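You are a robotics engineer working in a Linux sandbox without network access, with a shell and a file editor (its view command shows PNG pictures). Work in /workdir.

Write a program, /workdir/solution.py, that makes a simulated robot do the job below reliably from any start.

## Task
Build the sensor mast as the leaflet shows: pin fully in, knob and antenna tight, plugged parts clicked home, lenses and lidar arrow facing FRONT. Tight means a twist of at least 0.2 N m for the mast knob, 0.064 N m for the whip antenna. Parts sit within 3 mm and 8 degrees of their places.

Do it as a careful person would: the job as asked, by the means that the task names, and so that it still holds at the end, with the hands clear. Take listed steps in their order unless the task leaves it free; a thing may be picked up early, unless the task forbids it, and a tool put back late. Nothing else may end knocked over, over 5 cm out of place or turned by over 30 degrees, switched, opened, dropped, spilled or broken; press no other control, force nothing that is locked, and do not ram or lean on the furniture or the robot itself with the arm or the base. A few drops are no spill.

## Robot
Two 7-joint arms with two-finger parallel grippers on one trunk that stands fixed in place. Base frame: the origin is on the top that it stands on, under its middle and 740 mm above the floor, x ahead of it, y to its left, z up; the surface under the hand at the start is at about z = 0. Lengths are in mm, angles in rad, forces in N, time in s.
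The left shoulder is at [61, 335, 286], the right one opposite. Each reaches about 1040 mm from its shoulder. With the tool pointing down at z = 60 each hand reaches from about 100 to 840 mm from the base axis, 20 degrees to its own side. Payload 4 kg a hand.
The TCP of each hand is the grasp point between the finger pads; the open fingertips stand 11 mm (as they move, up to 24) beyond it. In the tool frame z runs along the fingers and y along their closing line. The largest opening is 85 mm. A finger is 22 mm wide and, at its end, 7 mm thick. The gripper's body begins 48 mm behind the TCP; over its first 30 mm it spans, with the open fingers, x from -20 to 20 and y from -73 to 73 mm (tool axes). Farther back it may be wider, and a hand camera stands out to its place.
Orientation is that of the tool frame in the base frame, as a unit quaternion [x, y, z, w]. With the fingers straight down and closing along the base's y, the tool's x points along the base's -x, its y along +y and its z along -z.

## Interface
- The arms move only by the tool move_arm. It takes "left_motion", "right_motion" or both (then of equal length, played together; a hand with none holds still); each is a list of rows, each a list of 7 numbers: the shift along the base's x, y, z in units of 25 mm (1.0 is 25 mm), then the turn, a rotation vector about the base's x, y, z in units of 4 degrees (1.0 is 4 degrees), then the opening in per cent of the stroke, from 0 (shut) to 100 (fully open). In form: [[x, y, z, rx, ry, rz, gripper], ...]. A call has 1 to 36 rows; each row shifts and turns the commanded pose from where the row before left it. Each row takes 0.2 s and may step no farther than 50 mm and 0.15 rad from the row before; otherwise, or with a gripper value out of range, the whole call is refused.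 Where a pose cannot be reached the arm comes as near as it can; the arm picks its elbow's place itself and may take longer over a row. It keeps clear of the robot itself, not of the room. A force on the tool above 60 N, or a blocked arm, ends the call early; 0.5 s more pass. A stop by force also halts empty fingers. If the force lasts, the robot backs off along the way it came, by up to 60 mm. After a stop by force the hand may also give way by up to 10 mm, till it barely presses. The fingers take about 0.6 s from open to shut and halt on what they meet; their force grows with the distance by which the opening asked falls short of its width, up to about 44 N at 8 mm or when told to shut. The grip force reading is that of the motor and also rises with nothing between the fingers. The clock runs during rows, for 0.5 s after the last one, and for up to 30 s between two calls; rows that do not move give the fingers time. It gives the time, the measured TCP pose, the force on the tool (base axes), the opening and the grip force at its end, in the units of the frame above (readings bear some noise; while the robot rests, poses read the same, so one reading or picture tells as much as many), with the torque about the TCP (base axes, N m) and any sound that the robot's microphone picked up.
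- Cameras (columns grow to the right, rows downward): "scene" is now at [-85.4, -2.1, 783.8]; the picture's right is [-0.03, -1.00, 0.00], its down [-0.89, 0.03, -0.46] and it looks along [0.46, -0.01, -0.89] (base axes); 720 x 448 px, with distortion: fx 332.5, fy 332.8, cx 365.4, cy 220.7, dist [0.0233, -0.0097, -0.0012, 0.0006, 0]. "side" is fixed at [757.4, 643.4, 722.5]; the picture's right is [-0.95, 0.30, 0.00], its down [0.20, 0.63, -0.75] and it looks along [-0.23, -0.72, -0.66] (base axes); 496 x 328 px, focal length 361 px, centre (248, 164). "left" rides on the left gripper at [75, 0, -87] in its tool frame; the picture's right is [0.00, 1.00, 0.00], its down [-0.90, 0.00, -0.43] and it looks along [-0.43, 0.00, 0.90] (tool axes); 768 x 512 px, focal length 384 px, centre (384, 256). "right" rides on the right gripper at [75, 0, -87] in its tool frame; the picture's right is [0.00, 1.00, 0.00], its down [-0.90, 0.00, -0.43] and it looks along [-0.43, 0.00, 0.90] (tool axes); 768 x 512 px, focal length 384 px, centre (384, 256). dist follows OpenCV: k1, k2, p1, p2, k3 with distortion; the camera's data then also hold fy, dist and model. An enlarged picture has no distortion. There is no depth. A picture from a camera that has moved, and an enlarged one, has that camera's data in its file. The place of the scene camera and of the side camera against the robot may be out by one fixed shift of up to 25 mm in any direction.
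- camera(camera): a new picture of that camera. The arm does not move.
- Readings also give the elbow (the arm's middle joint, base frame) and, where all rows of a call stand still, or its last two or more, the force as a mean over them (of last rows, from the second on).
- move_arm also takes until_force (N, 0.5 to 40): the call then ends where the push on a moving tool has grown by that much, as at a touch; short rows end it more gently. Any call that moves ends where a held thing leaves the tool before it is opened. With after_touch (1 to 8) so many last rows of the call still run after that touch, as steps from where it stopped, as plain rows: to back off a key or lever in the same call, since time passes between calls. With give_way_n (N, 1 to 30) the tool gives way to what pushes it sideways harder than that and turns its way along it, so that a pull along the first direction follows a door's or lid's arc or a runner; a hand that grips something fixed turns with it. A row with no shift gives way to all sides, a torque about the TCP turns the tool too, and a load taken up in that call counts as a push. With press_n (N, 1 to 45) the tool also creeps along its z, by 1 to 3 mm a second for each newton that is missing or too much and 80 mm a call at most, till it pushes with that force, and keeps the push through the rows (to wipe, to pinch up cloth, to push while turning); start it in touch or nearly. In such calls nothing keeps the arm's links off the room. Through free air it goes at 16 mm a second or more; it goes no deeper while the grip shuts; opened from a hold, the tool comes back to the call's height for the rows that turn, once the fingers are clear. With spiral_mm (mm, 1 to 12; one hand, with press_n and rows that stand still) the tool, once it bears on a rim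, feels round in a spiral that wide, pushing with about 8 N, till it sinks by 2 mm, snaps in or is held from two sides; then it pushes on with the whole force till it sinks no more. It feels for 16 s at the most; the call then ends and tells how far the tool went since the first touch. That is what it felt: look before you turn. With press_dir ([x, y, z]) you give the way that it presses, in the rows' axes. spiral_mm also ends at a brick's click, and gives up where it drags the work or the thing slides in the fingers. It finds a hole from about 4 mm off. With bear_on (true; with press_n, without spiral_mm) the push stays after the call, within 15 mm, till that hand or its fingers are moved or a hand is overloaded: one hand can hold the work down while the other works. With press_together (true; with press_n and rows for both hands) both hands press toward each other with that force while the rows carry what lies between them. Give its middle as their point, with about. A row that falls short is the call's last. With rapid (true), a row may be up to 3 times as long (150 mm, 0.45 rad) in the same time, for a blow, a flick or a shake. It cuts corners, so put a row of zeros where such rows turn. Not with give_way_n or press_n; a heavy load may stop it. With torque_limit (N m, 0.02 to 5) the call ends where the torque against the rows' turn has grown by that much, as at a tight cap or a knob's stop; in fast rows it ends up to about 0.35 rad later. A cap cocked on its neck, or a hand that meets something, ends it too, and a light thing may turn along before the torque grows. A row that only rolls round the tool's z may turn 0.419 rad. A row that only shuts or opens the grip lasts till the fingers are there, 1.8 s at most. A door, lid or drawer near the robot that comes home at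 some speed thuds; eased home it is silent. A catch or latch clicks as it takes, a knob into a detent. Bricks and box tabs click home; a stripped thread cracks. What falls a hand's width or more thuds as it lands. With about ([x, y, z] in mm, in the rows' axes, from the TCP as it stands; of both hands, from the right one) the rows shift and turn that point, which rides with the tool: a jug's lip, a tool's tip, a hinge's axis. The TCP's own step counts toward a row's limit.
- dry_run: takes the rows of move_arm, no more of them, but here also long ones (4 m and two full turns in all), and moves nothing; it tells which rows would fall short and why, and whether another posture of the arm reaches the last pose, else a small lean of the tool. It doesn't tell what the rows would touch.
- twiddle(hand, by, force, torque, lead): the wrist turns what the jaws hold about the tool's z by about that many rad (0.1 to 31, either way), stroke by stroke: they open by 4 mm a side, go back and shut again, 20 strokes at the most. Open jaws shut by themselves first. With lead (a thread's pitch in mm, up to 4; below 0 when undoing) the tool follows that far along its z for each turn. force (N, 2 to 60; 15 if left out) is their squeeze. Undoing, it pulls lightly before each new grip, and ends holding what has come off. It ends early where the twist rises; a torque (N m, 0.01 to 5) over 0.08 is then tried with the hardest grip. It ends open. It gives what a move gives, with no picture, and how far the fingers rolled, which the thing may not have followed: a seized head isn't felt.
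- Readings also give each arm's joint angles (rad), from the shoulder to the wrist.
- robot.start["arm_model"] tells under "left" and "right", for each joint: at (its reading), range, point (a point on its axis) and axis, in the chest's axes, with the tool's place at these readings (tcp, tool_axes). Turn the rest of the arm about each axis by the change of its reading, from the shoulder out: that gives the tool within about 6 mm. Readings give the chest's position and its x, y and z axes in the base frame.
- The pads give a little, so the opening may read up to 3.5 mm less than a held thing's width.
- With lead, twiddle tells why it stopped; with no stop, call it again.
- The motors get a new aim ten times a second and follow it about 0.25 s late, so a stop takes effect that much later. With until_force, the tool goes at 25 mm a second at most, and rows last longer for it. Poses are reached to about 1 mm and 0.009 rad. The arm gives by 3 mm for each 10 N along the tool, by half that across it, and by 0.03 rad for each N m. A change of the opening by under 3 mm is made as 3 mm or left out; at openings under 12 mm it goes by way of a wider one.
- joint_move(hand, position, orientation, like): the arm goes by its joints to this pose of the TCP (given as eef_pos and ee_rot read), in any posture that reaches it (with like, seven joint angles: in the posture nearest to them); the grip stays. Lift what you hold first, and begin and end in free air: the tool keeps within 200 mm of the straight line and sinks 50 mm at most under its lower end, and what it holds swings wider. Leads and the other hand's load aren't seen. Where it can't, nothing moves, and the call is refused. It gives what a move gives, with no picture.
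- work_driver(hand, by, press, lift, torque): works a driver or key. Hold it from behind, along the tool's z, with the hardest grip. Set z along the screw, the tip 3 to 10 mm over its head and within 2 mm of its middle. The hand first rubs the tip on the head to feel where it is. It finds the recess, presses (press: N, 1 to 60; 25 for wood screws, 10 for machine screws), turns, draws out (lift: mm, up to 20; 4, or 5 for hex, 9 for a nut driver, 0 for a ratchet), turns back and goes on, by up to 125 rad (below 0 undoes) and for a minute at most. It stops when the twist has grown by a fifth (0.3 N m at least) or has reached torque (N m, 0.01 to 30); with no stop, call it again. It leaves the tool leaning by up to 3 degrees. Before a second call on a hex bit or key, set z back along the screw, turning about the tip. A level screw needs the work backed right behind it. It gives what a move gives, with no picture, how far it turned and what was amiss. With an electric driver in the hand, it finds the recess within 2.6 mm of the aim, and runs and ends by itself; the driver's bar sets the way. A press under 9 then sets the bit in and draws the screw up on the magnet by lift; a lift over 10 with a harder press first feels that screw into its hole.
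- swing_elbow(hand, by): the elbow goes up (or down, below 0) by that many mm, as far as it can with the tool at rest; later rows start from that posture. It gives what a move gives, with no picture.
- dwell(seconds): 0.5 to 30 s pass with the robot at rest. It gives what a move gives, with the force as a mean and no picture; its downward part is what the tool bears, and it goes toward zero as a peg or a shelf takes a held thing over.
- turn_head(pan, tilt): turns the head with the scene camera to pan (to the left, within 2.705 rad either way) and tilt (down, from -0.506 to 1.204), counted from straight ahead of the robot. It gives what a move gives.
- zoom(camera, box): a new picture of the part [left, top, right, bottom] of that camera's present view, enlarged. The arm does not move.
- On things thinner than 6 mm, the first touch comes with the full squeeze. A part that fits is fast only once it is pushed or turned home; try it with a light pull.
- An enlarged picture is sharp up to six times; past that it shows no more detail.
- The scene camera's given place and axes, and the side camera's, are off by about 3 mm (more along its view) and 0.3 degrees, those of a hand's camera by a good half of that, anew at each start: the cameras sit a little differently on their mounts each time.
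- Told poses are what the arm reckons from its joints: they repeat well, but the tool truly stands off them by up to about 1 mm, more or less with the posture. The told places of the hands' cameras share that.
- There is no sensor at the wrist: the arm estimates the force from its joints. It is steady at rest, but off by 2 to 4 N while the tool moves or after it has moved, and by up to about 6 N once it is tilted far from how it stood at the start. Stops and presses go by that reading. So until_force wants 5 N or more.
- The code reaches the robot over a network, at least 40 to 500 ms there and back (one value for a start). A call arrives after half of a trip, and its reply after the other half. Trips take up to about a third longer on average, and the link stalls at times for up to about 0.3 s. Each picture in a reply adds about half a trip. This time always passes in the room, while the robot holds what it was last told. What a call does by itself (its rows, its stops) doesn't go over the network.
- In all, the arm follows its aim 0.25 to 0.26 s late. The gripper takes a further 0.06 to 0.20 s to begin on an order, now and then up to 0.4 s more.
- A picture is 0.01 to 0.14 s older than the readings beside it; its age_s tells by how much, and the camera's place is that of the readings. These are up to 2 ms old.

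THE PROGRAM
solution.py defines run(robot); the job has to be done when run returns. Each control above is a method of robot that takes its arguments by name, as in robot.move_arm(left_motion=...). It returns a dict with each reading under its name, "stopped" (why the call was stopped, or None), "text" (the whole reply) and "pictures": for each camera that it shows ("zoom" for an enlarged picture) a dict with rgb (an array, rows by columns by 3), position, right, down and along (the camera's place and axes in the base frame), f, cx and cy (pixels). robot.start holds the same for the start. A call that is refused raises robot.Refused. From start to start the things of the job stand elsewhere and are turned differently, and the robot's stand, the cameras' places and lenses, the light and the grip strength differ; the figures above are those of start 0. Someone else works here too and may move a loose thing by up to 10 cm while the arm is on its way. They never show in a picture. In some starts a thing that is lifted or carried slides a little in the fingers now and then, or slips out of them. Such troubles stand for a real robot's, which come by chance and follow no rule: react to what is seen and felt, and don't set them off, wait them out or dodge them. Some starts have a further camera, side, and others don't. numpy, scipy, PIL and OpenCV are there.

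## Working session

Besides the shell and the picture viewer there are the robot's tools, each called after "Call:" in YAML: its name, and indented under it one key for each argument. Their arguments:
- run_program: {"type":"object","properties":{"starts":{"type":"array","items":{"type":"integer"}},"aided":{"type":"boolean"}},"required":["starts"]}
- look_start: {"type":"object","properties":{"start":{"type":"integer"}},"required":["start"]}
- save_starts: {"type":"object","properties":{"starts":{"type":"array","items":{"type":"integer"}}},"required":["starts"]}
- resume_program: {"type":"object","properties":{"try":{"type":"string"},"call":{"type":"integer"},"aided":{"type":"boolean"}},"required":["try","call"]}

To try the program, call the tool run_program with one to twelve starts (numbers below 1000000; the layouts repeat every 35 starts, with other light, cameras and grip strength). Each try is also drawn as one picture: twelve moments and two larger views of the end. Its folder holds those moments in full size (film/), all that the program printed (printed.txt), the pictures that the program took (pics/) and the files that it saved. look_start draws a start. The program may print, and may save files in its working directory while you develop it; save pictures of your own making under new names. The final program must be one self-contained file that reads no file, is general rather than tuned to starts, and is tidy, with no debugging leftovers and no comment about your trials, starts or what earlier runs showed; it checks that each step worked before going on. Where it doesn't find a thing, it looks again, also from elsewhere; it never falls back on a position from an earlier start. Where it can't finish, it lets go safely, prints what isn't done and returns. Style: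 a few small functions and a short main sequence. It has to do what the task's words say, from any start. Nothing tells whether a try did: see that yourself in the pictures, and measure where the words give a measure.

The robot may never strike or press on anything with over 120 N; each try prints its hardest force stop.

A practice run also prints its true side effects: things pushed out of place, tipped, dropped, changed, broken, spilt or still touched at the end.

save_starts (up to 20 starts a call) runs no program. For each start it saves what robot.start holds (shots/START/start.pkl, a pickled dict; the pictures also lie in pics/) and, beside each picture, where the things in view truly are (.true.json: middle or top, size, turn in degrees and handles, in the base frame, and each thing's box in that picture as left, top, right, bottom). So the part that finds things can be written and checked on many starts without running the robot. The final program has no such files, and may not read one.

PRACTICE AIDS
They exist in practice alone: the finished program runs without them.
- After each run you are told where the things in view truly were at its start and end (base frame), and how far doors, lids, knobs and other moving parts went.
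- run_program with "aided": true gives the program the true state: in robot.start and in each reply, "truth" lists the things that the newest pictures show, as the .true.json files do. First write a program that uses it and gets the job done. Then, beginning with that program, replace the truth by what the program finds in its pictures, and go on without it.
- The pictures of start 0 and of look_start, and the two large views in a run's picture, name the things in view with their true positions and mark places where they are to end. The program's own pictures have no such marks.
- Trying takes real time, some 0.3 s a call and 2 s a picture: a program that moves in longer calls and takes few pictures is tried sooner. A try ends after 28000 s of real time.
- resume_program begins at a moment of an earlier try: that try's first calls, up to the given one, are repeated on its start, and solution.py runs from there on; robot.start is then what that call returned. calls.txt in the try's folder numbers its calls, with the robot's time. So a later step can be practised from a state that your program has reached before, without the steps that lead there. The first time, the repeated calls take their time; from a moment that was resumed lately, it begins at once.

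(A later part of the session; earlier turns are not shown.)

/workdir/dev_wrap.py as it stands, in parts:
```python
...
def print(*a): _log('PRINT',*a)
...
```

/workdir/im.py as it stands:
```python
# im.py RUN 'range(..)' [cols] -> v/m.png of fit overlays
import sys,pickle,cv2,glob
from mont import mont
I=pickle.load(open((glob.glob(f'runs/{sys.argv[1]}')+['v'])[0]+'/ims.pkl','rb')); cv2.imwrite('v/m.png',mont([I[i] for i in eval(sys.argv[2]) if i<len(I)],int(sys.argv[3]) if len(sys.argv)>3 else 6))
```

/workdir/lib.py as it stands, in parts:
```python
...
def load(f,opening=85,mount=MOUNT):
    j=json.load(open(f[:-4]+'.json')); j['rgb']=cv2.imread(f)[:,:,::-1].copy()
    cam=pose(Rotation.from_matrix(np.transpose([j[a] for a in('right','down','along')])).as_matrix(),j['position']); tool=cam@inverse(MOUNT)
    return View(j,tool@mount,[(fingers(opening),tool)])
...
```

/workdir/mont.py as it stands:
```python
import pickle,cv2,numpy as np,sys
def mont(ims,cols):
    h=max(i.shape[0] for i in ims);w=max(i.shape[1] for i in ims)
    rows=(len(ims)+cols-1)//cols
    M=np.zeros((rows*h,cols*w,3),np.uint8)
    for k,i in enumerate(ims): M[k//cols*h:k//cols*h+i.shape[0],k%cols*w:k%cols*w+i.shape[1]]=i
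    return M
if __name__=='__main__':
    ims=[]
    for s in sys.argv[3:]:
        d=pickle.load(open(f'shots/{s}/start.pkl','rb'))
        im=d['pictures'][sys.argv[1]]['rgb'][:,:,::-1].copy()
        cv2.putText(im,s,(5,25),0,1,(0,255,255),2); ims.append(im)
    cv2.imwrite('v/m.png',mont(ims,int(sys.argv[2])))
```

View /workdir/runs/009_start0/film.png

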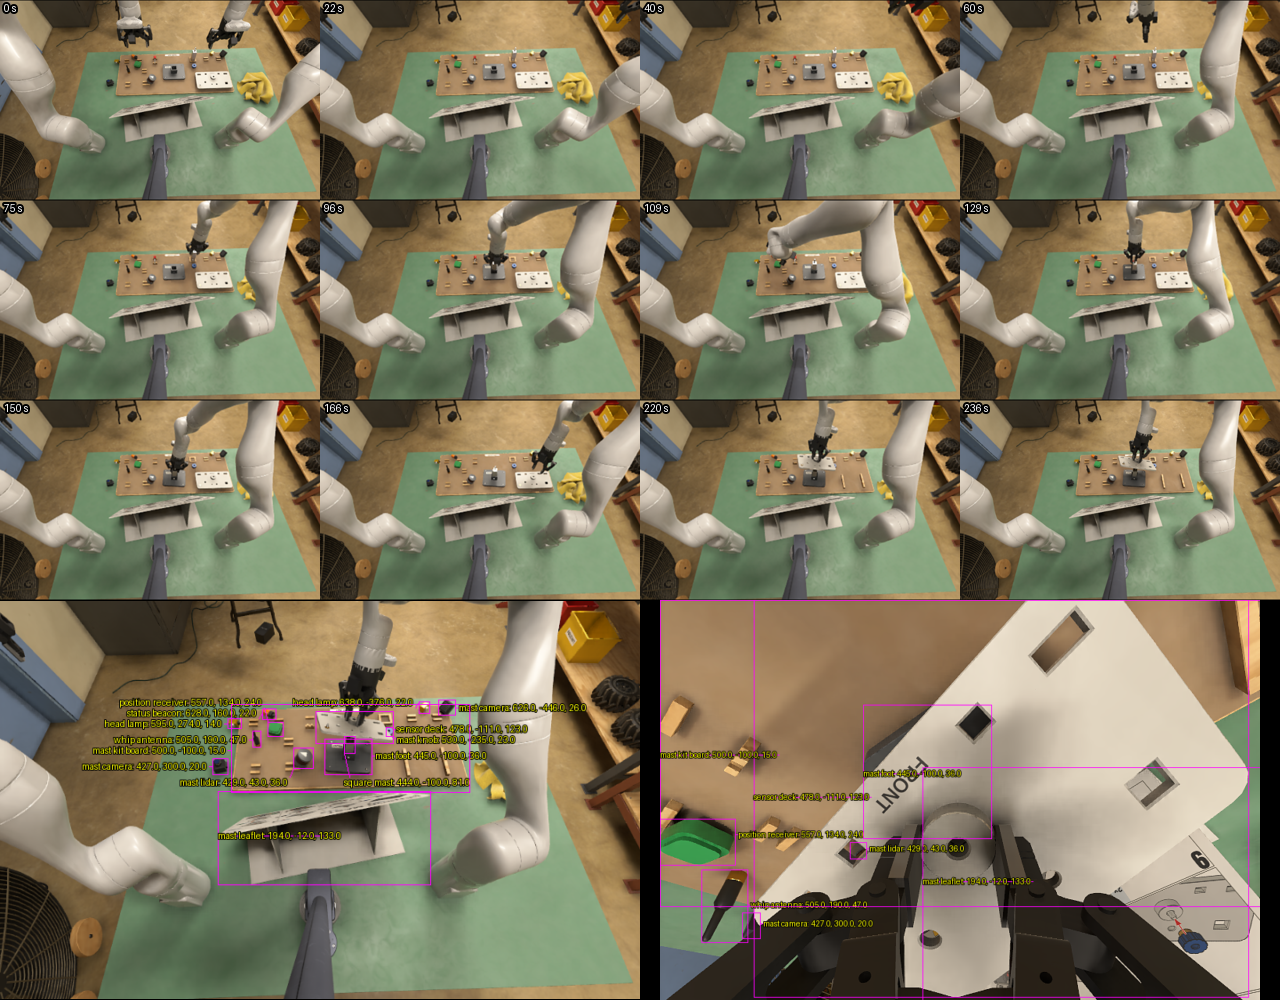

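```bash
cd /workdir && sed -e "s/{'left_mean force': \[[^]]*\], 'right_mean force': \(\[[^]]*\]\)/M\1/" runs/009_start1/log.txt | grep -v locate | sed -n '22,200p' | cut -c1-260; echo ======; grep -v locate runs/009_start2/log.txt | tail -22 | cut -c1-200
```

```text
PLAN mast cost 0.4 right  w 25 tilts 10 10 tip [0 2 57] cpu 1.1
  #28 t74 r move_ [0.0 0.0 0.0]  p [662.8 -335.7 239.4] F [1 1 1] w 35.6  M[0.63, 1.4, 0.82]}
  #29 t76 r joint   p [682.8 -333.9 144.4] F [-1 2 1] w 35.6  
   fit66 pick mast m0.54 n283 d [-0.7 3.2 -1.0] [1.7 -0.1 0.1] mid [694.3 -334.7 63.6] tilt [0]
  #31 t78 r move_ [2.9 -0.8 -20.0]  p [686.4 -334.5 124.7] F [-0 0 -0] w 35.6  
  #32 t80 r move_ [5.4 -0.2 -34.8] {'until_force': 14} p [691.7 -335.0 90.2] F [0 3 3] w 35.6  
  #33 t82 r move_ [0.0 0.0 0.0]  p [691.7 -335.1 90.4] F [1 3 3] w 25.3  M[1.02, 2.66, 2.72]}
  #34 t84 r move_ [0.0 0.0 45.0]  p [691.1 -335.1 135.2] F [0 3 -1] w 24.9  
  #35 t86 r joint   p [591.9 -199.4 164.7] F [0 2 -2] w 24.9  
   fit67 sight_load mast m0.59 n1 d [-0.4 -0.5 1.0] [0.7 -0.5 -0.5] mid [594.5 -199.6 137.4] tilt [1]
   fit68 line_up foot m0.75 n466 d [-0.2 0.1 1.4] [0.2 0.4 -0.1] mid [594.5 -199.7 37.4] tilt [0]
  #38 t89 r move_ [0.6 -0.2 -14.0]  p [592.7 -199.7 150.2] F [0 1 1] w 24.9  
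  #39 t90 r move_ [-0.2 0.1 -2.5]  p [591.8 -200.0 147.4] F [1 2 -0] w 24.9  
  #40 t94 r move_ [-0.3 0.1 -44.7] {'until_force': 12} p [591.8 -199.8 105.4] F [-0 2 4] w 24.9  
  #41 t97 r move_ [0.0 0.0 0.0] {'press_n': 45, 'press_dir': '[-0.0 0.0 -1.0]'} p [597.0 -199.7 87.7] F [-4 0 27] w 24.9  M[-7.75, -0.55, 28.15]}
  #42 t100 r move_ [0.0 0.0 0.0]  p [597.0 -199.6 87.9] F [1 3 2] w 36.3  M[0.92, 2.66, 1.91]}
  #43 t102 r move_ [-10.3 0.6 54.0]  p [581.7 -199.2 122.8] F [2 0 -1] w 36.3  
   fit69 check_seated foot m0.73 n480 d [0.2 0.0 1.9] [-0.0 0.4 -0.0] mid [594.9 -199.7 38.0] tilt [0]
   fit70 check_seated mast m0.47 n1 d [0.0 -0.1 -0.4] [-0.0 -0.2 0.3] mid [595.1 -199.5 79.6] tilt [0]
PRINT seated mast [ 0.  -0.1 -0.4 -0.  -0.2  0.3] 0.47
  #46 t105 r joint   p [580.7 -197.9 174.2] F [2 4 0] w 36.3  
  #47 t107 r joint   p [660.7 -126.2 173.4] F [0 1 0] w 36.3  
  #49 t111 r joint   p [660.7 -32.6 173.7] F [-2 2 -1] w 36.3  
   fit71 inspect pin m0.58 n1 d [0.2 -2.1 2.1] [55.6 1.8 1.6] mid [690.4 -81.1 27.1] tilt [90]
PLAN pin cost 6.3 right ASIDE w 17 tilts 10 10 tip [0 -4 15] cpu 3.0
  #51 t118 r move_ [0.0 0.0 0.0]  p [660.6 -32.7 173.9] F [-2 2 -1] w 28.4  M[-1.53, 1.93, -1.05]}
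  #52 t120 r joint   p [702.2 -83.0 101.0] F [-1 1 0] w 28.4  
   fit73 pick pin m0.64 n205 d [-0.1 0.2 -0.5] [0.0 0.8 -0.0] mid [690.3 -80.9 26.7] tilt [91]
  #54 t122 r move_ [4.6 0.0 -19.9]  p [707.0 -83.2 81.1] F [0 0 -0] w 28.4  
  #55 t125 r move_ [5.4 0.9 -34.5] {'until_force': 14} p [713.1 -82.7 46.9] F [1 4 1] w 28.4  
  #56 t126 r move_ [0.0 0.0 0.0]  p [713.0 -82.7 47.0] F [0 3 1] w 16.5  M[0.51, 3.25, 0.9]}
  #57 t128 r move_ [0.0 0.0 45.0]  p [713.3 -82.8 92.4] F [-1 1 0] w 16.5  
  #58 t132 r joint   p [510.9 -110.0 84.2] F [0 2 1] w 16.5  
   fit74 sight_load pin m0.69 n1 d [-3.3 0.0 3.8] [0.0 -1.4 0.6] mid [486.2 -109.8 60.2] tilt [92]
  #60 t134 r move_ [2.4 0.5 -32.1]  p [513.4 -109.2 52.0] F [-1 1 2] w 16.5  
  #61 t137 r move_ [0.0 0.0 -12.0] {'until_force': 7} p [513.4 -109.1 39.8] F [-0 3 0] w 16.5  
  #62 t138 r move_ [0.0 0.0 0.0]  p [513.5 -109.0 40.1] F [-0 3 1] w 27.3  M[-0.46, 2.8, 0.74]}
  #63 t140 r move_ [-11.3 0.1 53.8]  p [502.2 -109.2 94.9] F [-0 2 -0] w 27.3  
  #64 t143 r joint   p [501.1 -146.3 170.1] F [-0 1 2] w 27.3  
  #66 t146 r joint   p [500.9 -73.8 170.2] F [-1 2 -1] w 27.3  
   fit75 inspect pin m0.64 n1 d [2.1 0.1 3.4] [8.6 1.8 0.4] mid [491.7 -109.4 18.7] tilt [91]
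PLAN pin cost 4.4 right  w 17 tilts 13 18 tip [0 -2 14] cpu 1.5
  #68 t151 r move_ [0.0 0.0 0.0]  p [501.1 -73.9 170.4] F [-1 2 -1] w 27.3  M[-1.07, 2.34, -0.73]}
  #69 t153 r joint   p [532.4 -100.5 93.1] F [-0 1 2] w 27.3  
   fit77 pick pin m0.70 n201 d [0.2 0.2 -0.2] [-0.0 -0.1 -0.3] mid [491.9 -109.2 18.5] tilt [91]
  #71 t156 r move_ [-3.8 -1.9 -19.1]  p [528.7 -102.3 74.1] F [1 2 3] w 27.3  
  #72 t158 r move_ [-6.9 -4.1 -34.2] {'until_force': 14} p [520.9 -106.3 40.1] F [2 1 2] w 27.3  
  #73 t160 r move_ [0.0 0.0 0.0]  p [520.8 -106.1 40.1] F [2 1 2] w 16.7  M[1.65, 1.28, 2.25]}
  #74 t161 r move_ [0.0 0.0 45.0]  p [521.1 -105.9 85.7] F [2 2 2] w 16.7  
  #75 t164 r joint   p [608.0 -155.7 125.6] F [-0 1 3] w 16.7  
  #76 t166 r joint   p [695.2 -204.4 125.3] F [-1 2 3] w 16.7  
  #77 t167 r joint   p [695.6 -203.9 55.7] F [1 -0 4] w 16.7  
   fit78 sight_load pin m0.77 n1 d [-3.2 -0.0 4.2] [0.0 -1.9 0.5] mid [662.3 -197.1 31.4] tilt [92]
   fit79 line_up foot m0.70 n113 d [-0.3 0.3 1.7] [0.0 -0.0 0.0] mid [594.1 -199.4 37.8] tilt [0]
  #80 t171 r move_ [-12.9 -2.2 10.7]  p [681.7 -206.0 66.4] F [2 1 2] w 16.7  
  #81 t172 r move_ [-2.0 -0.1 -0.0]  p [680.2 -206.2 66.8] F [1 -1 2] w 16.7  
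  #82 t175 r move_ [-50.7 -0.0 -0.0] {'until_force': 12} p [654.9 -207.4 66.2] F [0 -1 -1] w 16.5 stopped in row 12 (right hand): the force on the tool changed by as much as was asked; the commanded pose now lies on the row's line, as far along as  {'stopped i
  #83 t188 r move_ [0.0 0.0 0.0] {'press_n': 20, 'press_dir': '[-1.0 -0.0 -0.0]', 'spiral_mm': 4} p [583.1 -207.7 63.1] F [2 1 2] w 16.5 stopped in row 7 (right hand): it sank and bears again, or is held from two sides; the commanded pose is now the measured o
  #84 t192 r move_ [43.3 0.0 0.0] {'until_force': 12} p [626.7 -207.9 63.5] F [-0 -0 1] w 16.5  
  #85 t195 r move_ [0.0 0.0 0.0] {'press_n': 45, 'press_dir': '[-1.0 -0.0 -0.0]'} p [577.5 -208.4 63.3] F [11 -0 -1] w 16.5  M[4.04, -1.22, 0.69]}
  #86 t197 r move_ [0.0 0.0 0.0]  p [577.6 -208.2 63.3] F [2 -0 3] w 27.3  M[1.98, -0.2, 2.74]}
  #87 t198 r move_ [0.4 -16.6 52.4]  p [573.3 -224.8 116.3] F [-0 -0 3] w 27.3  
   fit80 check_seated foot m0.10 n579 d [1.6 -2.7 -0.7] [0.1 -0.0 -0.4] mid [596.0 -202.5 35.4] tilt [0]
   fit81 check_seated pin m0.07 n1 d [-0.0 0.0 -1.1] [-0.0 0.2 -0.0] mid [602.1 -202.7 38.3] tilt [90]
PRINT seated pin [-0.   0.  -1.1 -0.   0.2 -0. ] 0.07
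  #90 t203 r joint   p [571.6 -437.7 248.9] F [1 -0 2] w 27.3  
  #92 t206 r joint   p [495.8 -543.7 228.8] F [-0 4 0] w 27.3  
   fit82 inspect deck m0.62 n1 d [-0.4 0.2 0.3] [-0.1 -0.1 -0.0] mid [516.5 -438.0 29.4] tilt [0]
PLAN deck cost 1.2 right  w 32 tilts 10 10 tip [-0 -1 2] cpu 1.6
  #94 t214 r move_ [0.0 0.0 0.0]  p [495.7 -544.4 228.5] F [0 3 1] w 43.1  M[-0.27, 3.4, 0.12]}
  #95 t218 r joint   p [517.9 -431.4 111.6] F [-0 1 2] w 43.1  
   fit84 pick deck m0.62 n586 d [0.3 0.5 0.1] [0.2 0.1 -0.0] mid [516.8 -437.5 29.5] tilt [0]
  #97 t220 r move_ [3.1 -1.5 -19.4]  p [520.6 -433.5 92.0] F [2 2 2] w 43.1  
  #98 t222 r move_ [5.5 -2.4 -34.3] {'until_force': 14} p [526.7 -434.8 58.3] F [2 2 2] w 43.1  
  #99 t224 r move_ [0.0 0.0 0.0]  p [526.5 -435.8 58.8] F [-0 0 0] w 31.9  M[1.02, 1.06, 0.62]}
  #100 t226 r move_ [0.0 0.0 45.0]  p [526.4 -435.1 103.6] F [-1 2 -2] w 31.9  
  #101 t228 r joint   p [559.3 -316.3 198.9] F [1 2 -3] w 31.9  
  #102 t230 r joint   p [591.2 -197.6 198.1] F [-1 -1 -2] w 31.9  
   fit85 sight_load deck m0.66 n1 d [-0.1 1.3 0.6] [-0.1 0.2 0.3] mid [581.5 -200.4 169.2] tilt [0]
   fit86 line_up foot m0.01 n79 d [-0.1 -0.5 0.0] [0.0 -0.0 -0.0] mid [594.3 -200.2 36.1] tilt [0]
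  #105 t234 r move_ [0.8 0.2 -15.1]  p [592.5 -198.3 183.0] F [2 1 -2] w 31.9  
  #106 t235 r move_ [-0.5 0.9 -3.0]  p [591.9 -196.8 179.9] F [1 2 -2] w 31.9  
  #107 t238 r move_ [0.0 0.0 -44.9] {'until_force': 12} p [591.5 -196.4 166.9] F [1 1 2] w 31.9 stopped in row 8 (right hand): the force on the tool changed by as much as was asked; the commanded pose now lies on the row's line, as far along as t {'stopped in 
  #108 t255 r move_ [0.0 0.0 0.0] {'press_n': 20, 'press_dir': '[0.0 0.0 -1.0]', 'spiral_mm': 4} p [591.4 -194.5 166.6] F [-1 0 6] w 31.9  M[0.3, 1.62, 6.6], 'the right tool went since the first touch': [-0.9, 1.8, -0.1]}
  #109 t257 r move_ [0.0 0.0 -31.6] {'until_force': 12} p [591.3 -193.6 165.3] F [2 1 -3] w 31.9 stopped in row 4 (right hand): the force on the tool changed by as much as was asked; the commanded pose now lies on the row's line, as far along as t {'stopped in
  #110 t273 r move_ [0.0 0.0 0.0] {'press_n': 20, 'press_dir': '[0.0 0.0 -1.0]', 'spiral_mm': 4} p [591.3 -183.7 134.1] F [2 -0 2] w 31.9 stopped in row 7 (right hand): it sank and bears again, or is held from two sides; the commanded pose is now the measured 
  #111 t274 r move_ [-0.0 -0.0 0.7] {'until_force': 12} p [591.2 -183.8 134.1] F [2 -1 -0] w 31.9  
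  #112 t277 r move_ [0.0 0.0 0.0] {'press_n': 45, 'press_dir': '[0.0 0.0 -1.0]'} p [592.0 -182.8 133.4] F [-11 -3 43] w 31.9  M[-8.07, -3.25, 32.55]}
  #113 t279 r move_ [0.0 0.0 0.0]  p [592.0 -182.6 133.9] F [2 1 1] w 43.1  M[2.2, 0.98, 1.0]}
  #114 t281 r move_ [-3.7 8.9 54.2]  p [587.6 -175.1 161.1] F [2 2 -0] w 43.1  
   fit87 check_seated foot m0.02 n78 d [-0.8 0.1 0.0] [0.0 -0.0 -0.2] mid [593.6 -199.6 36.1] tilt [0]
   fit88 check_seated deck m0.10 n1 d [0.1 0.1 6.9] [1.9 -0.1 -0.7] mid [581.4 -199.3 117.4] tilt [2]
PRINT seated deck [ 0.1  0.1  6.9  1.9 -0.1 -0.7] 0.1
  #117 t284 r joint   p [586.6 -175.1 166.9] F [-1 2 -1] w 43.1  
  #118 t287 r joint   p [601.6 -320.1 167.4] F [0 3 -1] w 43.1  
  #120 t290 r joint   p [623.4 -390.6 159.7] F [-0 1 2] w 43.1  
   fit89 inspect knob m0.51 n1 d [-0.1 1.1 2.5] [3.2 0.0 43.2] mid [629.8 -335.1 24.3] tilt [2]
PLAN knob cost 1.2 right  w 29 tilts 2 2 tip [0 0 9] cpu 1.4
  #122 t296 r move_ [0.0 0.0 0.0]  p [623.3 -390.5 159.5] F [-0 2 2] w 40.0  M[-0.16, 1.62, 1.77]}
  #123 t298 r joint   p [628.9 -338.0 100.0] F [2 2 2] w 40.0  
   fit91 pick knob m0.58 n178 d [0.2 -0.6 0.6] [-0.0 0.2 0.1] mid [630.1 -335.7 24.9] tilt [2]
  #125 t300 r move_ [0.7 0.2 -19.1]  p [629.8 -337.6 81.8] F [0 0 -0] w 40.0  
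  #126 t303 r move_ [0.1 1.1 -35.9] {'until_force': 14} p [629.7 -336.7 44.8] F [0 2 1] w 40.0  
  #127 t304 r move_ [0.0 0.0 0.0]  p [629.7 -337.0 45.7] F [0 1 3] w 29.9  M[0.2, 0.83, 1.87]}
  #128 t306 r move_ [0.0 0.0 45.0]  p [629.7 -336.9 90.6] F [-1 1 -1] w 29.9  
  #129 t308 r joint   p [629.9 -337.3 191.2] F [1 2 -0] w 29.9  
  #130 t310 r joint   p [596.2 -199.8 190.4] F [1 1 1] w 29.9  
   fit92 sight_load knob m0.67 n1 d [-1.1 0.0 1.0] [-0.0 -0.8 -0.1] mid [595.0 -198.9 168.5] tilt [3]
   fit93 line_up deck m0.16 n549 d [-1.9 -0.9 -0.7] [-0.4 -0.2 -0.5] mid [580.3 -200.3 116.6] tilt [2]
  #133 t313 r move_ [-1.8 -0.9 -11.2]  p [594.8 -200.5 180.2] F [1 1 1] w 29.9  
  #134 t314 r move_ [-0.5 -0.3 -4.0]  p [594.0 -200.8 175.2] F [0 0 1] w 29.9  
  #135 t316 r move_ [-0.2 -0.0 -8.0] {'until_force': 7} p [593.6 -201.2 167.8] F [-1 2 2] w 29.9  
  #136 t338 r twidd  {'by': 30, 'torque': 0.3, 'lead': 1.25} p [593.9 -201.6 164.7] F [0 2 1] w 0.0 the grip shut on nothing M[0.42, 1.81, 1.11], 'heard': 'thud', 'fingers rolled': 2.094, 'strokes': 2}
  #137 t339 r move_ [0.0 0.0 0.0]  p [593.9 -201.6 164.7] F [0 2 1] w 10.8  M[0.42, 1.83, 1.12]}
  #138 t341 r move_ [1.4 1.3 55.0]  p [595.1 -200.4 220.0] F [1 1 2] w 10.8  
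   fit94 check_seated deck m0.21 n656 d [-1.4 -0.2 1.0] [-0.2 0.2 -1.1] mid [580.8 -199.5 118.4] tilt [2]
   fit95 check_seated knob m0.04 n1 d [-0.0 -0.0 3.3] [0.0 -0.1 0.0] mid [593.9 -199.8 148.2] tilt [2]
PRINT seated knob [-0.  -0.   3.3  0.  -0.1  0. ] 0.04
  #141 t346 r joint   p [379.6 -570.2 430.4] F [1 0 2] w 10.8  
  #142 t349 l joint   p [617.7 145.0 201.4] F [-0 -0 -1] w 85.1  
  #144 t353 l joint   p [584.8 52.5 205.8] F [-1 -0 -1] w 85.1  
   fit96 inspect antenna m0.79 n1 d [0.7 1.1 3.7] [1.2 -0.5 -46.6] mid [604.9 90.9 47.1] tilt [0]
PLAN antenna cost 1.3 left  w 16.5 tilts 0 2 tip [0 0 13] cpu 3.0
  #146 t360 l move_ [0.0 0.0 0.0]  p [585.1 53.4 206.0] F [-0 -1 -0] w 27.9  M[0.11, 1.41, 0.88]}
  #147 t363 l joint   p [604.5 90.6 103.7] F [-1 -0 -0] w 27.9  
   fit98 pick antenna m0.82 n222 d [-0.2 -0.7 0.0] [-0.1 -0.0 0.0] mid [604.6 90.3 47.1] tilt [0]
  #149 t365 l move_ [0.1 -0.4 -19.9]  p [604.5 90.4 83.5] F [-1 -0 -1] w 27.5  
  #150 t368 l move_ [0.1 -0.1 -34.7] {'until_force': 14} p [604.9 90.2 48.4] F [0 -1 0] w 27.5  
  #151 t369 l move_ [0.0 0.0 0.0]  p [604.9 90.2 48.8] F [0 -1 0] w 16.5  M[0.17, 1.42, 0.83]}
  #152 t371 l move_ [0.0 0.0 45.0]  p [604.8 90.5 93.8] F [0 -1 -0] w 16.5  
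  #153 t374 l joint   p [545.5 -111.7 192.6] F [-0 0 0] w 16.5  
   fit99 sight_load antenna m0.70 n1 d [-0.2 -0.1 0.0] [0.1 -0.0 0.1] mid [545.6 -111.6 190.9] tilt [2]
   fit100 line_up deck m0.23 n409 d [-0.3 -0.1 4.0] [-0.2 -0.5 0.3] mid [582.0 -199.7 121.3] tilt [1]
  #156 t377 l move_ [-1.6 0.3 -12.3]  p [544.0 -110.9 180.6] F [-0 -0 -0] w 16.5  
  #157 t378 l move_ [-0.2 -0.5 -3.3]  p [543.9 -111.0 177.8] F [0 -2 -1] w 16.5  
  #158 t380 l move_ [-0.2 -0.0 -8.0] {'until_force': 7} p [543.9 -111.1 169.0] F [-0 -1 0] w 16.5  
  #159 t400 l twidd  {'by': 30, 'torque': 0.1, 'lead': 1} p [544.8 -110.9 164.4] F [-1 -2 1] w 0.0 the grip shut on nothing M[0.17, 1.3, 0.87], 'heard': 'thud', 'fingers rolled': 1.571, 'strokes': 2}
  #160 t401 l move_ [0.0 0.0 0.0]  p [544.8 -110.9 164.3] F [-1 -2 1] w 10.8  M[0.17, 1.27, 0.89]}
  #161 t403 l move_ [1.2 0.2 55.0]  p [546.2 -110.8 219.8] F [0 -1 -1] w 10.8  
   fit101 check_seated deck m0.18 n396 d [-1.5 0.5 0.5] [-0.1 0.1 -1.3] mid [580.7 -198.7 117.9] tilt [2]
   fit102 check_seated antenna m0.03 n1 d [-0.0 -0.2 -0.1] [0.4 0.0 0.0] mid [545.5 -109.0 161.1] tilt [2]
PRINT seated antenna [-0.  -0.2 -0.1  0.4  0.   0. ] 0.03
  #164 t406 l joint   p [540.6 -78.8 260.8] F [-0 -1 0] w 10.8  
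  #165 t408 l joint   p [534.8 -47.3 198.9] F [-0 -1 -1] w 10.8  
  #167 t412 l joint   p [548.0 46.4 182.3] F [-0 -0 0] w 10.8  
   fit103 inspect lidar m0.63 n1 d [0.2 -0.0 2.8] [-1.5 0.9 -1.8] mid [514.8 -24.2 39.4] tilt [2]
PLAN lidar cost 0.8 right  w 48 tilts 8 8 tip [-0 -2 6] cpu 2.0
  #169 t419 r move_ [0.0 0.0 0.0]  p [379.7 -569.9 430.1] F [0 1 1] w 58.7  M[0.12, 1.2, 0.97]}
  #170 t422 l joint   p [379.2 570.3 429.8] F [1 0 0] w 10.8  
  #171 t425 r joint   p [421.4 -386.9 430.6] F [-0 2 -1] w 58.7  
  #172 t427 r joint   p [463.7 -203.2 429.6] F [-0 0 0] w 58.7  
  #173 t431 r joint   p [505.3 -20.7 103.0] F [-0 2 0] w 58.7  
   fit105 pick lidar m0.76 n316 d [-0.0 -0.2 0.3] [0.2 0.1 0.3] mid [514.9 -24.5 39.7] tilt [2]
  #175 t433 r move_ [3.4 -1.8 -19.0]  p [509.9 -22.5 84.7] F [0 1 1] w 58.7  
  #176 t436 r move_ [3.5 -1.5 -35.3] {'until_force': 14} p [512.7 -24.5 49.2] F [-0 2 1] w 58.7  
  #177 t438 r move_ [0.0 0.0 0.0]  p [512.6 -24.6 49.3] F [0 2 2] w 47.5  M[-0.11, 1.78, 2.08]}
  #178 t440 r move_ [0.0 0.0 45.0]  p [512.5 -24.4 94.3] F [-0 2 -1] w 47.5  
  #179 t442 r joint   p [511.6 -23.4 268.3] F [0 2 -1] w 47.5  
  #180 t444 r joint   p [531.0 -111.0 268.6] F [-0 1 1] w 47.5  
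  #181 t446 r joint   p [549.2 -198.6 177.5] F [0 2 0] w 47.5  
   fit106 sight_load lidar m0.77 n1 d [0.2 0.1 0.8] [-0.1 -0.1 -0.0] mid [551.1 -199.2 167.0] tilt [2]
   fit107 line_up deck m0.10 n499 d [1.4 0.3 0.3] [-0.0 0.0 -0.7] mid [583.6 -199.0 117.7] tilt [2]
  #184 t450 r move_ [0.7 1.1 -14.2]  p [549.9 -197.6 164.6] F [-1 0 2] w 47.5  
  #185 t451 r move_ [-0.1 0.1 -4.3]  p [550.2 -197.5 164.6] F [-3 -0 10] w 47.5  
  #186 t453 r move_ [-0.6 0.0 -18.3] {'until_force': 12} p [550.7 -197.4 164.4] F [-1 0 -0] w 47.5 stopped in row 5 (right hand): the force on the tool changed by as much as was asked; the commanded pose now lies on the row's line, as far along as t {'stopped 
  #187 t470 r move_ [0.0 0.0 0.0] {'press_n': 20, 'press_dir': '[-0.0 0.0 -1.0]', 'spiral_mm': 4} p [550.8 -197.5 164.0] F [-2 2 6] w 47.5  M[-0.1, 0.83, 7.18], 'the right tool went since the first touch': [0.3, -0.1, -0.3]}
  #188 t472 r move_ [-0.6 0.0 -17.8] {'until_force': 12} p [551.1 -197.3 164.2] F [2 2 1] w 47.5 stopped in row 4 (right hand): the force on the tool changed by as much as was asked; the commanded pose now lies on the row's line, as far along as t {'stopped in
  #189 t490 r move_ [0.0 0.0 0.0] {'press_n': 20, 'press_dir': '[-0.0 0.0 -1.0]', 'spiral_mm': 4} p [550.3 -197.5 164.1] F [-3 -0 8] w 47.3  M[0.54, 1.43, 7.65], 'the right tool went since the first touch': [-0.4, -0.4, -0.1]}
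  #190 t492 r move_ [-0.6 0.0 -17.8] {'until_force': 12} p [550.4 -197.3 164.2] F [-0 2 2] w 47.3 stopped in row 4 (right hand): the force on the tool changed by as much as was asked; the commanded pose now lies on the row's line, as far along as t {'stopped i
  #191 t509 r move_ [0.0 0.0 0.0] {'press_n': 20, 'press_dir': '[-0.0 0.0 -1.0]', 'spiral_mm': 4} p [548.8 -195.0 164.3] F [0 -2 10] w 47.3  M[-0.24, 1.58, 7.34], 'the right tool went since the first touch': [-1.7, 2.0, -0.1]}
CRASH Trouble('it does not enter its seat') 
  File "solution.py", line 1408, in run
    try: _run(r)
         ~~~~^^^
  File "solution.py", line 1351, in run
    steps.pop(install(bench, name, host, seats))
              ~~~~~~~^^^^^^^^^^^^^^^^^^^^^^^^^^
  File "solution.py", line 1332, in install
    (screw_on if part.kind.pitch else push_home)(hand, target)
======
  #55 t118 r joint   p [391.4 -26.9 414.1] F [-2 0 -2] w 85.1  
  #57 t121 r joint   p [646.5 -294.9 409.3] F [-1 -2 -1] w 85.1  
  #59 t124 r joint   p [379.3 -570.3 430.2] F [-1 1 -3] w 85.1  
  #60 t126 l joint   p [343.3 421.6 411.4] F [1 0 1] w 85.1  
STOCK 10 deck[603 -229 28] pin[473 147 27] knob[610 -76 23] beacon[143 141 21] receiver[282 109 26] lamp[820 -229 8] lamp[380 258 20] lidar[323 25 35] camera[403 109 38] camera[779 -66 42] antenna[293
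  #62 t143 l joint   p [379.6 570.7 430.1] F [1 -1 -1] w 85.1  
  #63 t145 r joint   p [493.7 -211.4 184.1] F [-2 -1 -0] w 85.1  
  #65 t148 r joint   p [410.3 -123.3 186.5] F [1 -2 -0] w 85.1  
   fit240 inspect mast m0.37 n1 d [-74.9 76.3 -1.4] [81.0 73.3 -129.0] mid [423.4 -194.4 28.7] tilt [80]
CRASH Trouble('it is not to be found') 
  File "solution.py", line 1408, in run
    try: _run(r)
         ~~~~^^^
  File "solution.py", line 1351, in run
    steps.pop(install(bench, name, host, seats))
              ~~~~~~~^^^^^^^^^^^^^^^^^^^^^^^^^^
  File "solution.py", line 1321, in install
    inspect(bench, part)
    ~~~~~~~^^^^^^^^^^^^^
  File "solution.py", line 1061, in inspect
    raise Trouble("it is not to be found")
```

```bash
cd /workdir && python3 im.py '009_start0' 'range(63,83)' 5
```

```text
(no output)
```

View /workdir/v/m.png

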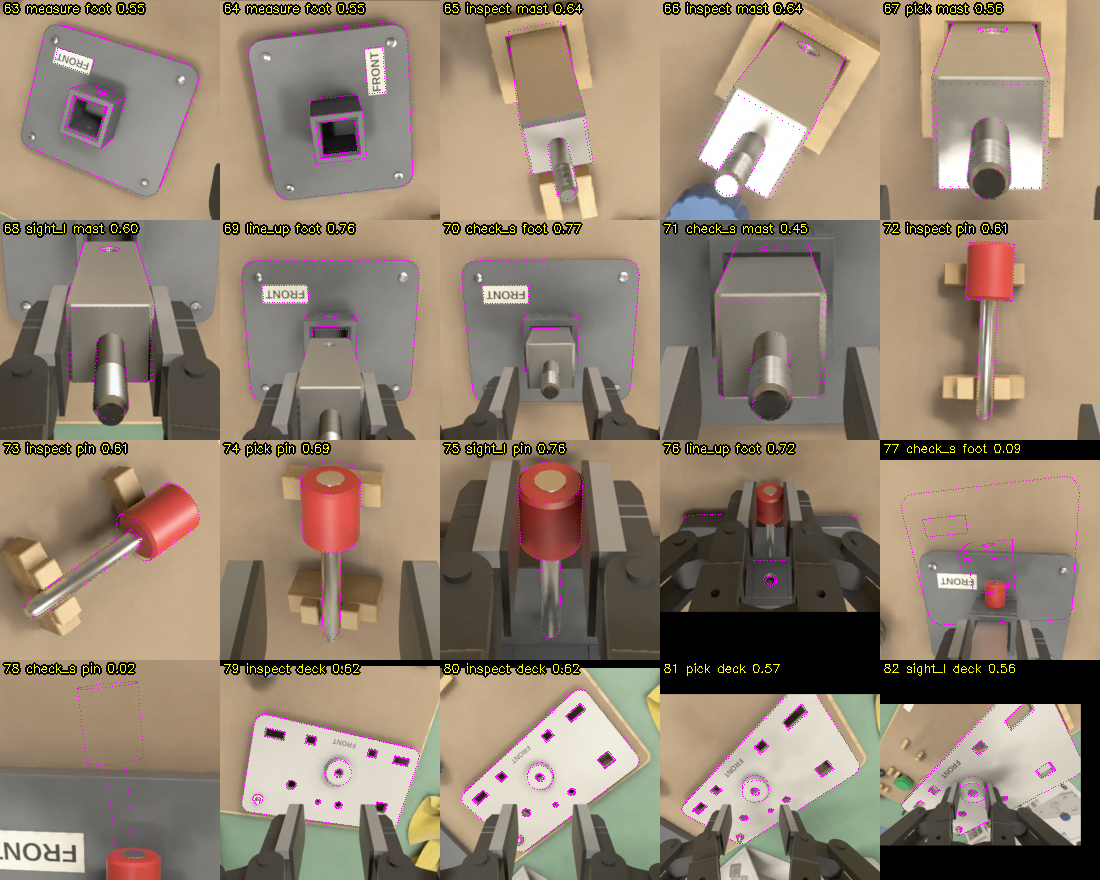

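```bash
cd /workdir && cat > tr.py <<'E'
# tr.py RUN a b name1,name2 : truth per call
import sys,pickle,glob
st,calls=pickle.load(open(glob.glob(f'runs/{sys.argv[1]}')[0]+'/rec.pkl','rb')); last={}
for i,(n,k,r) in enumerate(calls,1):
    if int(sys.argv[2])<=i<=int(sys.argv[3]) and isinstance(r,dict):
        o=[]
        for j,t in enumerate(r.get('truth') or []):
            if any(x in t['name'] for x in sys.argv[4].split(',')):
                s=f"{t['name'].split()[-1]} {[int(x) for x in t['centre']]} y{t['yaw']:.0f} t{t['tilt']:.0f}"
                if s not in last: o.append(s); last[s]=1
        if o or r.get('heard'): print(i,n,*o,r.get('heard') or '')
E
python3 tr.py 009_start0 28 70 'square,pin,foot'; python3 - <<'E'
import pickle
st,calls=pickle.load(open('/workdir/runs/009_start0/rec.pkl','rb'))
for t in st['truth']:
    print({k:v for k,v in t.items() if k not in('box',)})
print(calls[62][2]['text']); print(calls[63][2]['text'][:400])
E
```

```text
Traceback (most recent call last):
  File "/workdir/tr.py", line 3, in <module>
    st,calls=pickle.load(open(glob.glob(f'runs/{sys.argv[1]}')[0]+'/rec.pkl','rb')); last={}
                         ~~~~^^^^^^^^^^^^^^^^^^^^^^^^^^^^^^^^^^^^^^^^^^^^^^^^^^^^^
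FileNotFoundError: [Errno 2] No such file or directory: 'runs/009_start0/rec.pkl'
Traceback (most recent call last):
  File "<stdin>", line 2, in <module>
FileNotFoundError: [Errno 2] No such file or directory: '/workdir/runs/009_start0/rec.pkl'
```

```bash
cd /workdir && ls v runs/004* runs/005* | head -100; cat dims.py | head -60
```

```text
runs/004_start0:
calls.txt
film
film.png
pics
printed.txt
solution.py

runs/005_start20:
calls.txt
film
film.png
pics
printed.txt
solution.py
views.pkl

v:
S.pkl
c_antenna.png
c_beacon.png
c_camera.png
c_deck.png
c_knob.png
c_lamp.png
c_lidar.png
c_mast.png
c_pin.png
c_receiver.png
close.pkl
d_camera.png
d_deck.png
d_mast.png
good.pkl
m.png
m1.png
p0.txt
p1.txt
for f in('a_geom','b_shape','e_fit'): exec(open(f'src/{f}.py').read())
import pickle,json,glob,os,sys
from mont import mont
np.set_printoptions(precision=2,suppress=True,linewidth=200)
V=pickle.load(open('runs/005_start20/views.pkl','rb'))
def tool(i,h): st=V[i][2]; return pose(Rotation.from_quat(st[h+'_ee_rot']).as_matrix(),st[h+'_eef_pos'])
def mk(c): return View(c,pose(np.c_[c['right'],c['down'],c['along']],c['position']))
F4=sorted(x for x in glob.glob('runs/004*/pics/*.png') if not os.path.basename(x).startswith('000'))
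def v4(i):
    c=json.load(open(F4[i][:-4]+'.json')); c['rgb']=cv2.imread(F4[i])[:,:,::-1]; return mk(c)
def v5(i): return mk(V[i][3])
def draw(shape,at,v,crop=True,size=384):
    im=(255*(np.clip(v.rgb[:,:,::-1],0,255)/255)**.7).astype('u1').copy()
    p,_=shape.edges_seen(place(inverse(at)@v.camera)); p=carry(at,p); px=v.project(p[v.sees(p)])
    if not len(px): px=np.array([[0,0],[768,512.]])
    c=(px.min(0)+px.max(0))/2; r=(px.max(0)-px.min(0)).max()*.58; k=size/2/r
    im=cv2.warpAffine(im,np.array([[k,0,size/2-k*c[0]],[0,k,size/2-k*c[1]]]),(size,size))
    for x,y in (px-c)*k+size/2: cv2.circle(im,(int(round(x)),int(round(y))),0,(255,0,255),-1); 
    return im
def fr(y,z): return shift([0,y,z])@turn(X,90)
def at(x,y,z=0): return shift([x,y,z])
M={}
def camera(hx=18,hy=13,h=35,r=4,px=10,py=4,pl=7,pc=1.5,pz=4.5,lr=10,ll=12,lz=19,gr=7.7):
    return Shape([prism('black',0,h,hx,hy,r),solid('black',(0,px,py),(-pz,px,py),(-pl,px-pc,py-pc)),prism('black',0,ll,lr,at=fr(-hy,lz)),prism('glass',ll,ll+.1,gr,at=fr(-hy,lz))])
def lamp(hx=11,hy=10,h=29,r=3,px=4.5,py=4,pl=7,pc=1,pz=4.5,lr=9,ll=5,lz=16):
    return Shape([prism('yellow',0,h,hx,hy,r),solid('black',(0,px,py),(-pz,px,py),(-pl,px-pc,py-pc)),prism('steel',0,ll,lr,at=fr(-hy,lz))])
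def receiver(a=21,r=9,h=15,b=17,r2=9,h2=19):
    return Shape([prism('green',0,h,a,a,r),prism('green',h,h2,b,b,r2)])
def beacon(pr=5,pz=4.5,pl=7,pr2=3.5,br=11.5,bh=12,r1=11,z1=31,r2=9,z2=37,r3=5,z3=41):
    return Shape([solid('black',(0,pr),(-pz,pr),(-pl,pr2)),prism('black',0,bh,br),solid('orange',(bh,r1),(z1,r1),(z2,r2),(z3,r3))])
def lidar(r=24,h=14,r1=22,h1=37,r2=23,h2=42,p1=4,p2=2.6,pl=8,pz=5.5,ax=9,ay=6,at_=16):
    return Shape([prism('grey',0,h,r),prism('black',h,h1,r1),prism('grey',h1,h2,r2),solid('steel',(0,p1),(-pz,p1),(-pl,p1-1.2),at=at(-14,0)),solid('steel',(0,p2),(-pz,p2),(-pl,p2-1),at=at(14,0)),
       ('white',ConvexHull([[x,y,z] for x,y in((-ax,ay),(ax,ay),(0,-at_)) for z in(h2,h2+.1)]))])
def knob(r=8.5,h=11,r1=14.3,h1=24,hr=4.2): return Shape([prism('brass',0,h,r),prism('blue',h,h1,r1)],[mouth(at(0,0,h1),0,hr)])
def antenna(r=8.3,h=12,h1=38,h2=44,r2=4.5,r3=3.3,h3=70): return Shape([prism('brass',0,h,r),solid('black',(h,r),(h1,r),(h2,r2)),solid('black',(h2,r2),(h3,r3),(72,2))])
def pin(r=8.5,h=20,sr=3,sl=43,sz=39): return Shape([prism('red',0,h,r),solid('steel',(0,sr),(-sz,sr),(-sl,1.5))])
def mast(a=12.5,h=82,sr=4,hz=18,hr=3.3,hc=1,top=110): return Shape([prism('steel',0,h,a,a),solid('steel',(h,sr),(top-1.5,sr),(top,3))],[mouth(fr(-a,hz),hc,hr),mouth(turn(Z,180)@fr(-a,hz),hc,hr)],3)
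def foot(a=70,b=60,r=12,h=21,s=19,top=61,m=13,c=2,hz=40,hr=3.3,hc=1.5,lx=36,ly=-36,la=18,lb=7):
    return Shape([prism('grey',11,h,a,b,r),prism('grey',h,top,s,s),prism('white',h,h+.1,la,lb,at=at(lx,ly))],[mouth(at(0,0,top),c,m,m),mouth(fr(-s,hz),hc,hr)],4)
def deck(a=106,b=60,cy=12,r=12,t=8,hr=16,hh=12,s=17.5,sd=16,cx=82,cyy=-29.5,ca=10,cb=4,lx=40,ly=-31,la=5,lb=4,rx=-74,ry=40,ra=7,bx=52,by=28,br=5,dy=45,d1=4,d2=2.8,ax=88,ay=52,nh=3,nr=6,sh=14,sr=3,c=1,hole=4.5):
    return Shape([prism('white',-t,0,a,b,r,at=at(0,cy)),prism('white',0,hh,hr),prism('grey',-sd,-t,s,s),prism('brass',0,nh,nr,at=at(ax,ay)),prism('steel',nh,sh,sr,at=at(ax,ay))],
      [mouth(at(k*cx,cyy),c,ca,cb) for k in(1,-1)]+[mouth(at(k*lx,ly),c,la,lb) for k in(1,-1)]+[mouth(at(rx,ry),c,ra,ra),mouth(at(bx,by),c,br),mouth(at(-14,dy),c,d1),mouth(at(14,dy),c,d2),mouth(at(0,0,hh),0,hole)],4)
def search(shape,c,views,n=150):
    best=[]
    Rs=Rotation.random(3000,random_state=1).as_matrix()
    return Rs
def mid(shape,c,R): return shift(c)@R@shift(-shape.middle)
def held(idx,h,d,yaws=(0,180),fix=np.eye(4)): return [([v5(i)],[tool(i,h)@shift([0,0,d])@turn(Y,180)@turn(Z,90+y)@fix for y in yaws]) for i in idx]
def tilts(yaw,t): return [turn([np.cos(a),np.sin(a),0],t)@turn(Z,yaw) for a in np.arange(8)*np.pi/4]
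def lying(): return [turn(Z,y)@r for y in range(0,360,15) for r in(turn(X,-90),turn(Y,90),turn(Y,-90))]
def data(n,S):
    g4=lambda i:[v4(k) for k in range(i,i+3)]
    up=lambda c:[mid(S,c,turn(Z,90))]
    return {'camera':lambda:[(g4(9),[mid(S,[427,300,20],R) for R in lying()])],
    'lamp':lambda:[(g4(12),[mid(S,[595,274,14],R) for R in lying()]),([v5(11),v5(10)],[mid(S,[683,50,22],R) for R in lying()])],
    'receiver':lambda:[(g4(15),[mid(S,[557,133,27.5],R) for R in tilts(74,5)])],
    'beacon':lambda:[(g4(18),[mid(S,[629,159,22],R) for R in lying()[::3]])],
    'lidar':lambda:[(g4(3),[mid(S,[430,44,36],R) for R in tilts(172,25)])]+held((33,34,35),'left',41),
    'knob':lambda:[([v5(7),v5(8)],up([580,-285,23]))]+held((29,30,31),'right',35,(0,)),
    'antenna':lambda:[(g4(6),up([505,190,47]))]+held((42,),'left',44,(0,)),
```

```bash
cd /workdir && ls -la runs/009_start*/ runs/008_start0; cat runs/009_start0/printed.txt; head -5 runs/009_start0/calls.txt; sed -n 63,64p runs/009_start0/calls.txt | cut -c1-600; ls runs/009_start0/pics | head -80 | tr '\n' ' '; du -sh runs; df -h . | tail -1
```

```text
runs/008_start0:
total 3708
drwxr-xr-x  4 agent agent    4096 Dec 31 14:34 .
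drwxr-xr-x 25 agent agent    4096 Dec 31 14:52 ..
-rw-r--r--  1 agent agent    1276 Jan  1  1970 calls.txt
drwxr-xr-x  2 agent agent    4096 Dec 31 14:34 film
-rw-r--r--  1 agent agent 1655238 Jan  1  1970 film.png
-rw-r--r--  1 agent agent 2033566 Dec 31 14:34 ims.pkl
-rw-r--r--  1 agent agent    4548 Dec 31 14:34 log.txt
drwxr-xr-x  2 agent agent    4096 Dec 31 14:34 pics
-rw-r--r--  1 agent agent       0 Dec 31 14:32 printed.txt
-rw-r--r--  1 agent agent   71550 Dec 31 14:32 solution.py

runs/009_start0/:
total 13588
drwxr-xr-x  4 agent agent     4096 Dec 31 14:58 .
drwxr-xr-x 25 agent agent     4096 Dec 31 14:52 ..
-rw-r--r--  1 agent agent     1761 Jan  1  1970 calls.txt
drwxr-xr-x  2 agent agent     4096 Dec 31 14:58 film
-rw-r--r--  1 agent agent  1598660 Jan  1  1970 film.png
-rw-r--r--  1 agent agent 12200786 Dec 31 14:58 ims.pkl
-rw-r--r--  1 agent agent    14342 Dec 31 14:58 log.txt
drwxr-xr-x  2 agent agent     4096 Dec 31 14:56 pics
-rw-r--r--  1 agent agent        0 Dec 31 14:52 printed.txt
-rw-r--r--  1 agent agent    72314 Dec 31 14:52 solution.py

runs/009_start1/:
total 17064
drwxr-xr-x  4 agent agent     4096 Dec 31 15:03 .
drwxr-xr-x 25 agent agent     4096 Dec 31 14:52 ..
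-rw-r--r--  1 agent agent     3782 Jan  1  1970 calls.txt
drwxr-xr-x  2 agent agent     4096 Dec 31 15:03 film
-rw-r--r--  1 agent agent  1659052 Jan  1  1970 film.png
-rw-r--r--  1 agent agent 15686690 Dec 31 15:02 ims.pkl
-rw-r--r--  1 agent agent    25096 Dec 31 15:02 log.txt
drwxr-xr-x  2 agent agent     4096 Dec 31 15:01 pics
-rw-r--r--  1 agent agent        0 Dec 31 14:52 printed.txt
-rw-r--r--  1 agent agent    72314 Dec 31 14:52 solution.py

runs/009_start2/:
total 36136
drwxr-xr-x  4 agent agent     4096 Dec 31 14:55 .
drwxr-xr-x 25 agent agent     4096 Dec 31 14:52 ..
-rw-r--r--  1 agent agent     1253 Jan  1  1970 calls.txt
drwxr-xr-x  2 agent agent     4096 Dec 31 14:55 film
-rw-r--r--  1 agent agent  1734354 Jan  1  1970 film.png
-rw-r--r--  1 agent agent 35149654 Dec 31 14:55 ims.pkl
-rw-r--r--  1 agent agent    16726 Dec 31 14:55 log.txt
drwxr-xr-x  2 agent agent     4096 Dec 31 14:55 pics
-rw-r--r--  1 agent agent        0 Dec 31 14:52 printed.txt
-rw-r--r--  1 agent agent    72314 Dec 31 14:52 solution.py
1 1.7 s move_arm
2 2.0 s camera
3 3.9 s move_arm
4 4.2 s camera
5 12.4 s joint_move
63 128.7 s move_arm
64 141.8 s move_arm
000_left.json 000_left.png 000_right.json 000_right.png 000_scene.json 000_scene.png 000_side.json 000_side.png 002_right.json 002_right.png 004_left.json 004_left.png 008_right.json 008_right.png 012_left.json 012_left.png 015_left.json 015_left.png 017_left.json 017_left.png 021_right.json 021_right.png 024_right.json 024_right.png 027_zoom.json 027_zoom.png 029_zoom.json 029_zoom.png 032_zoom.json 032_zoom.png 034_zoom.json 034_zoom.png 038_zoom.json 038_zoom.png 046_zoom.json 046_zoom.png 047_right.json 047_right.png 056_right.json 056_right.png 057_zoom.json 057_zoom.png 061_zoom.json 061_zoom.png 063_zoom.json 063_zoom.png 067_zoom.json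 067_zoom.png 075_zoom.json 075_zoom.png 076_right.json 076_right.png 088_right.json 088_right.png 089_zoom.json 089_zoom.png 091_zoom.json 091_zoom.png 094_zoom.json 094_zoom.png 097_zoom.json 097_zoom.png 106_zoom.json 106_zoom.png 107_right.json 107_right.png 620M	runs
/dev/vda        252G  2.3G   79G   3% /
```

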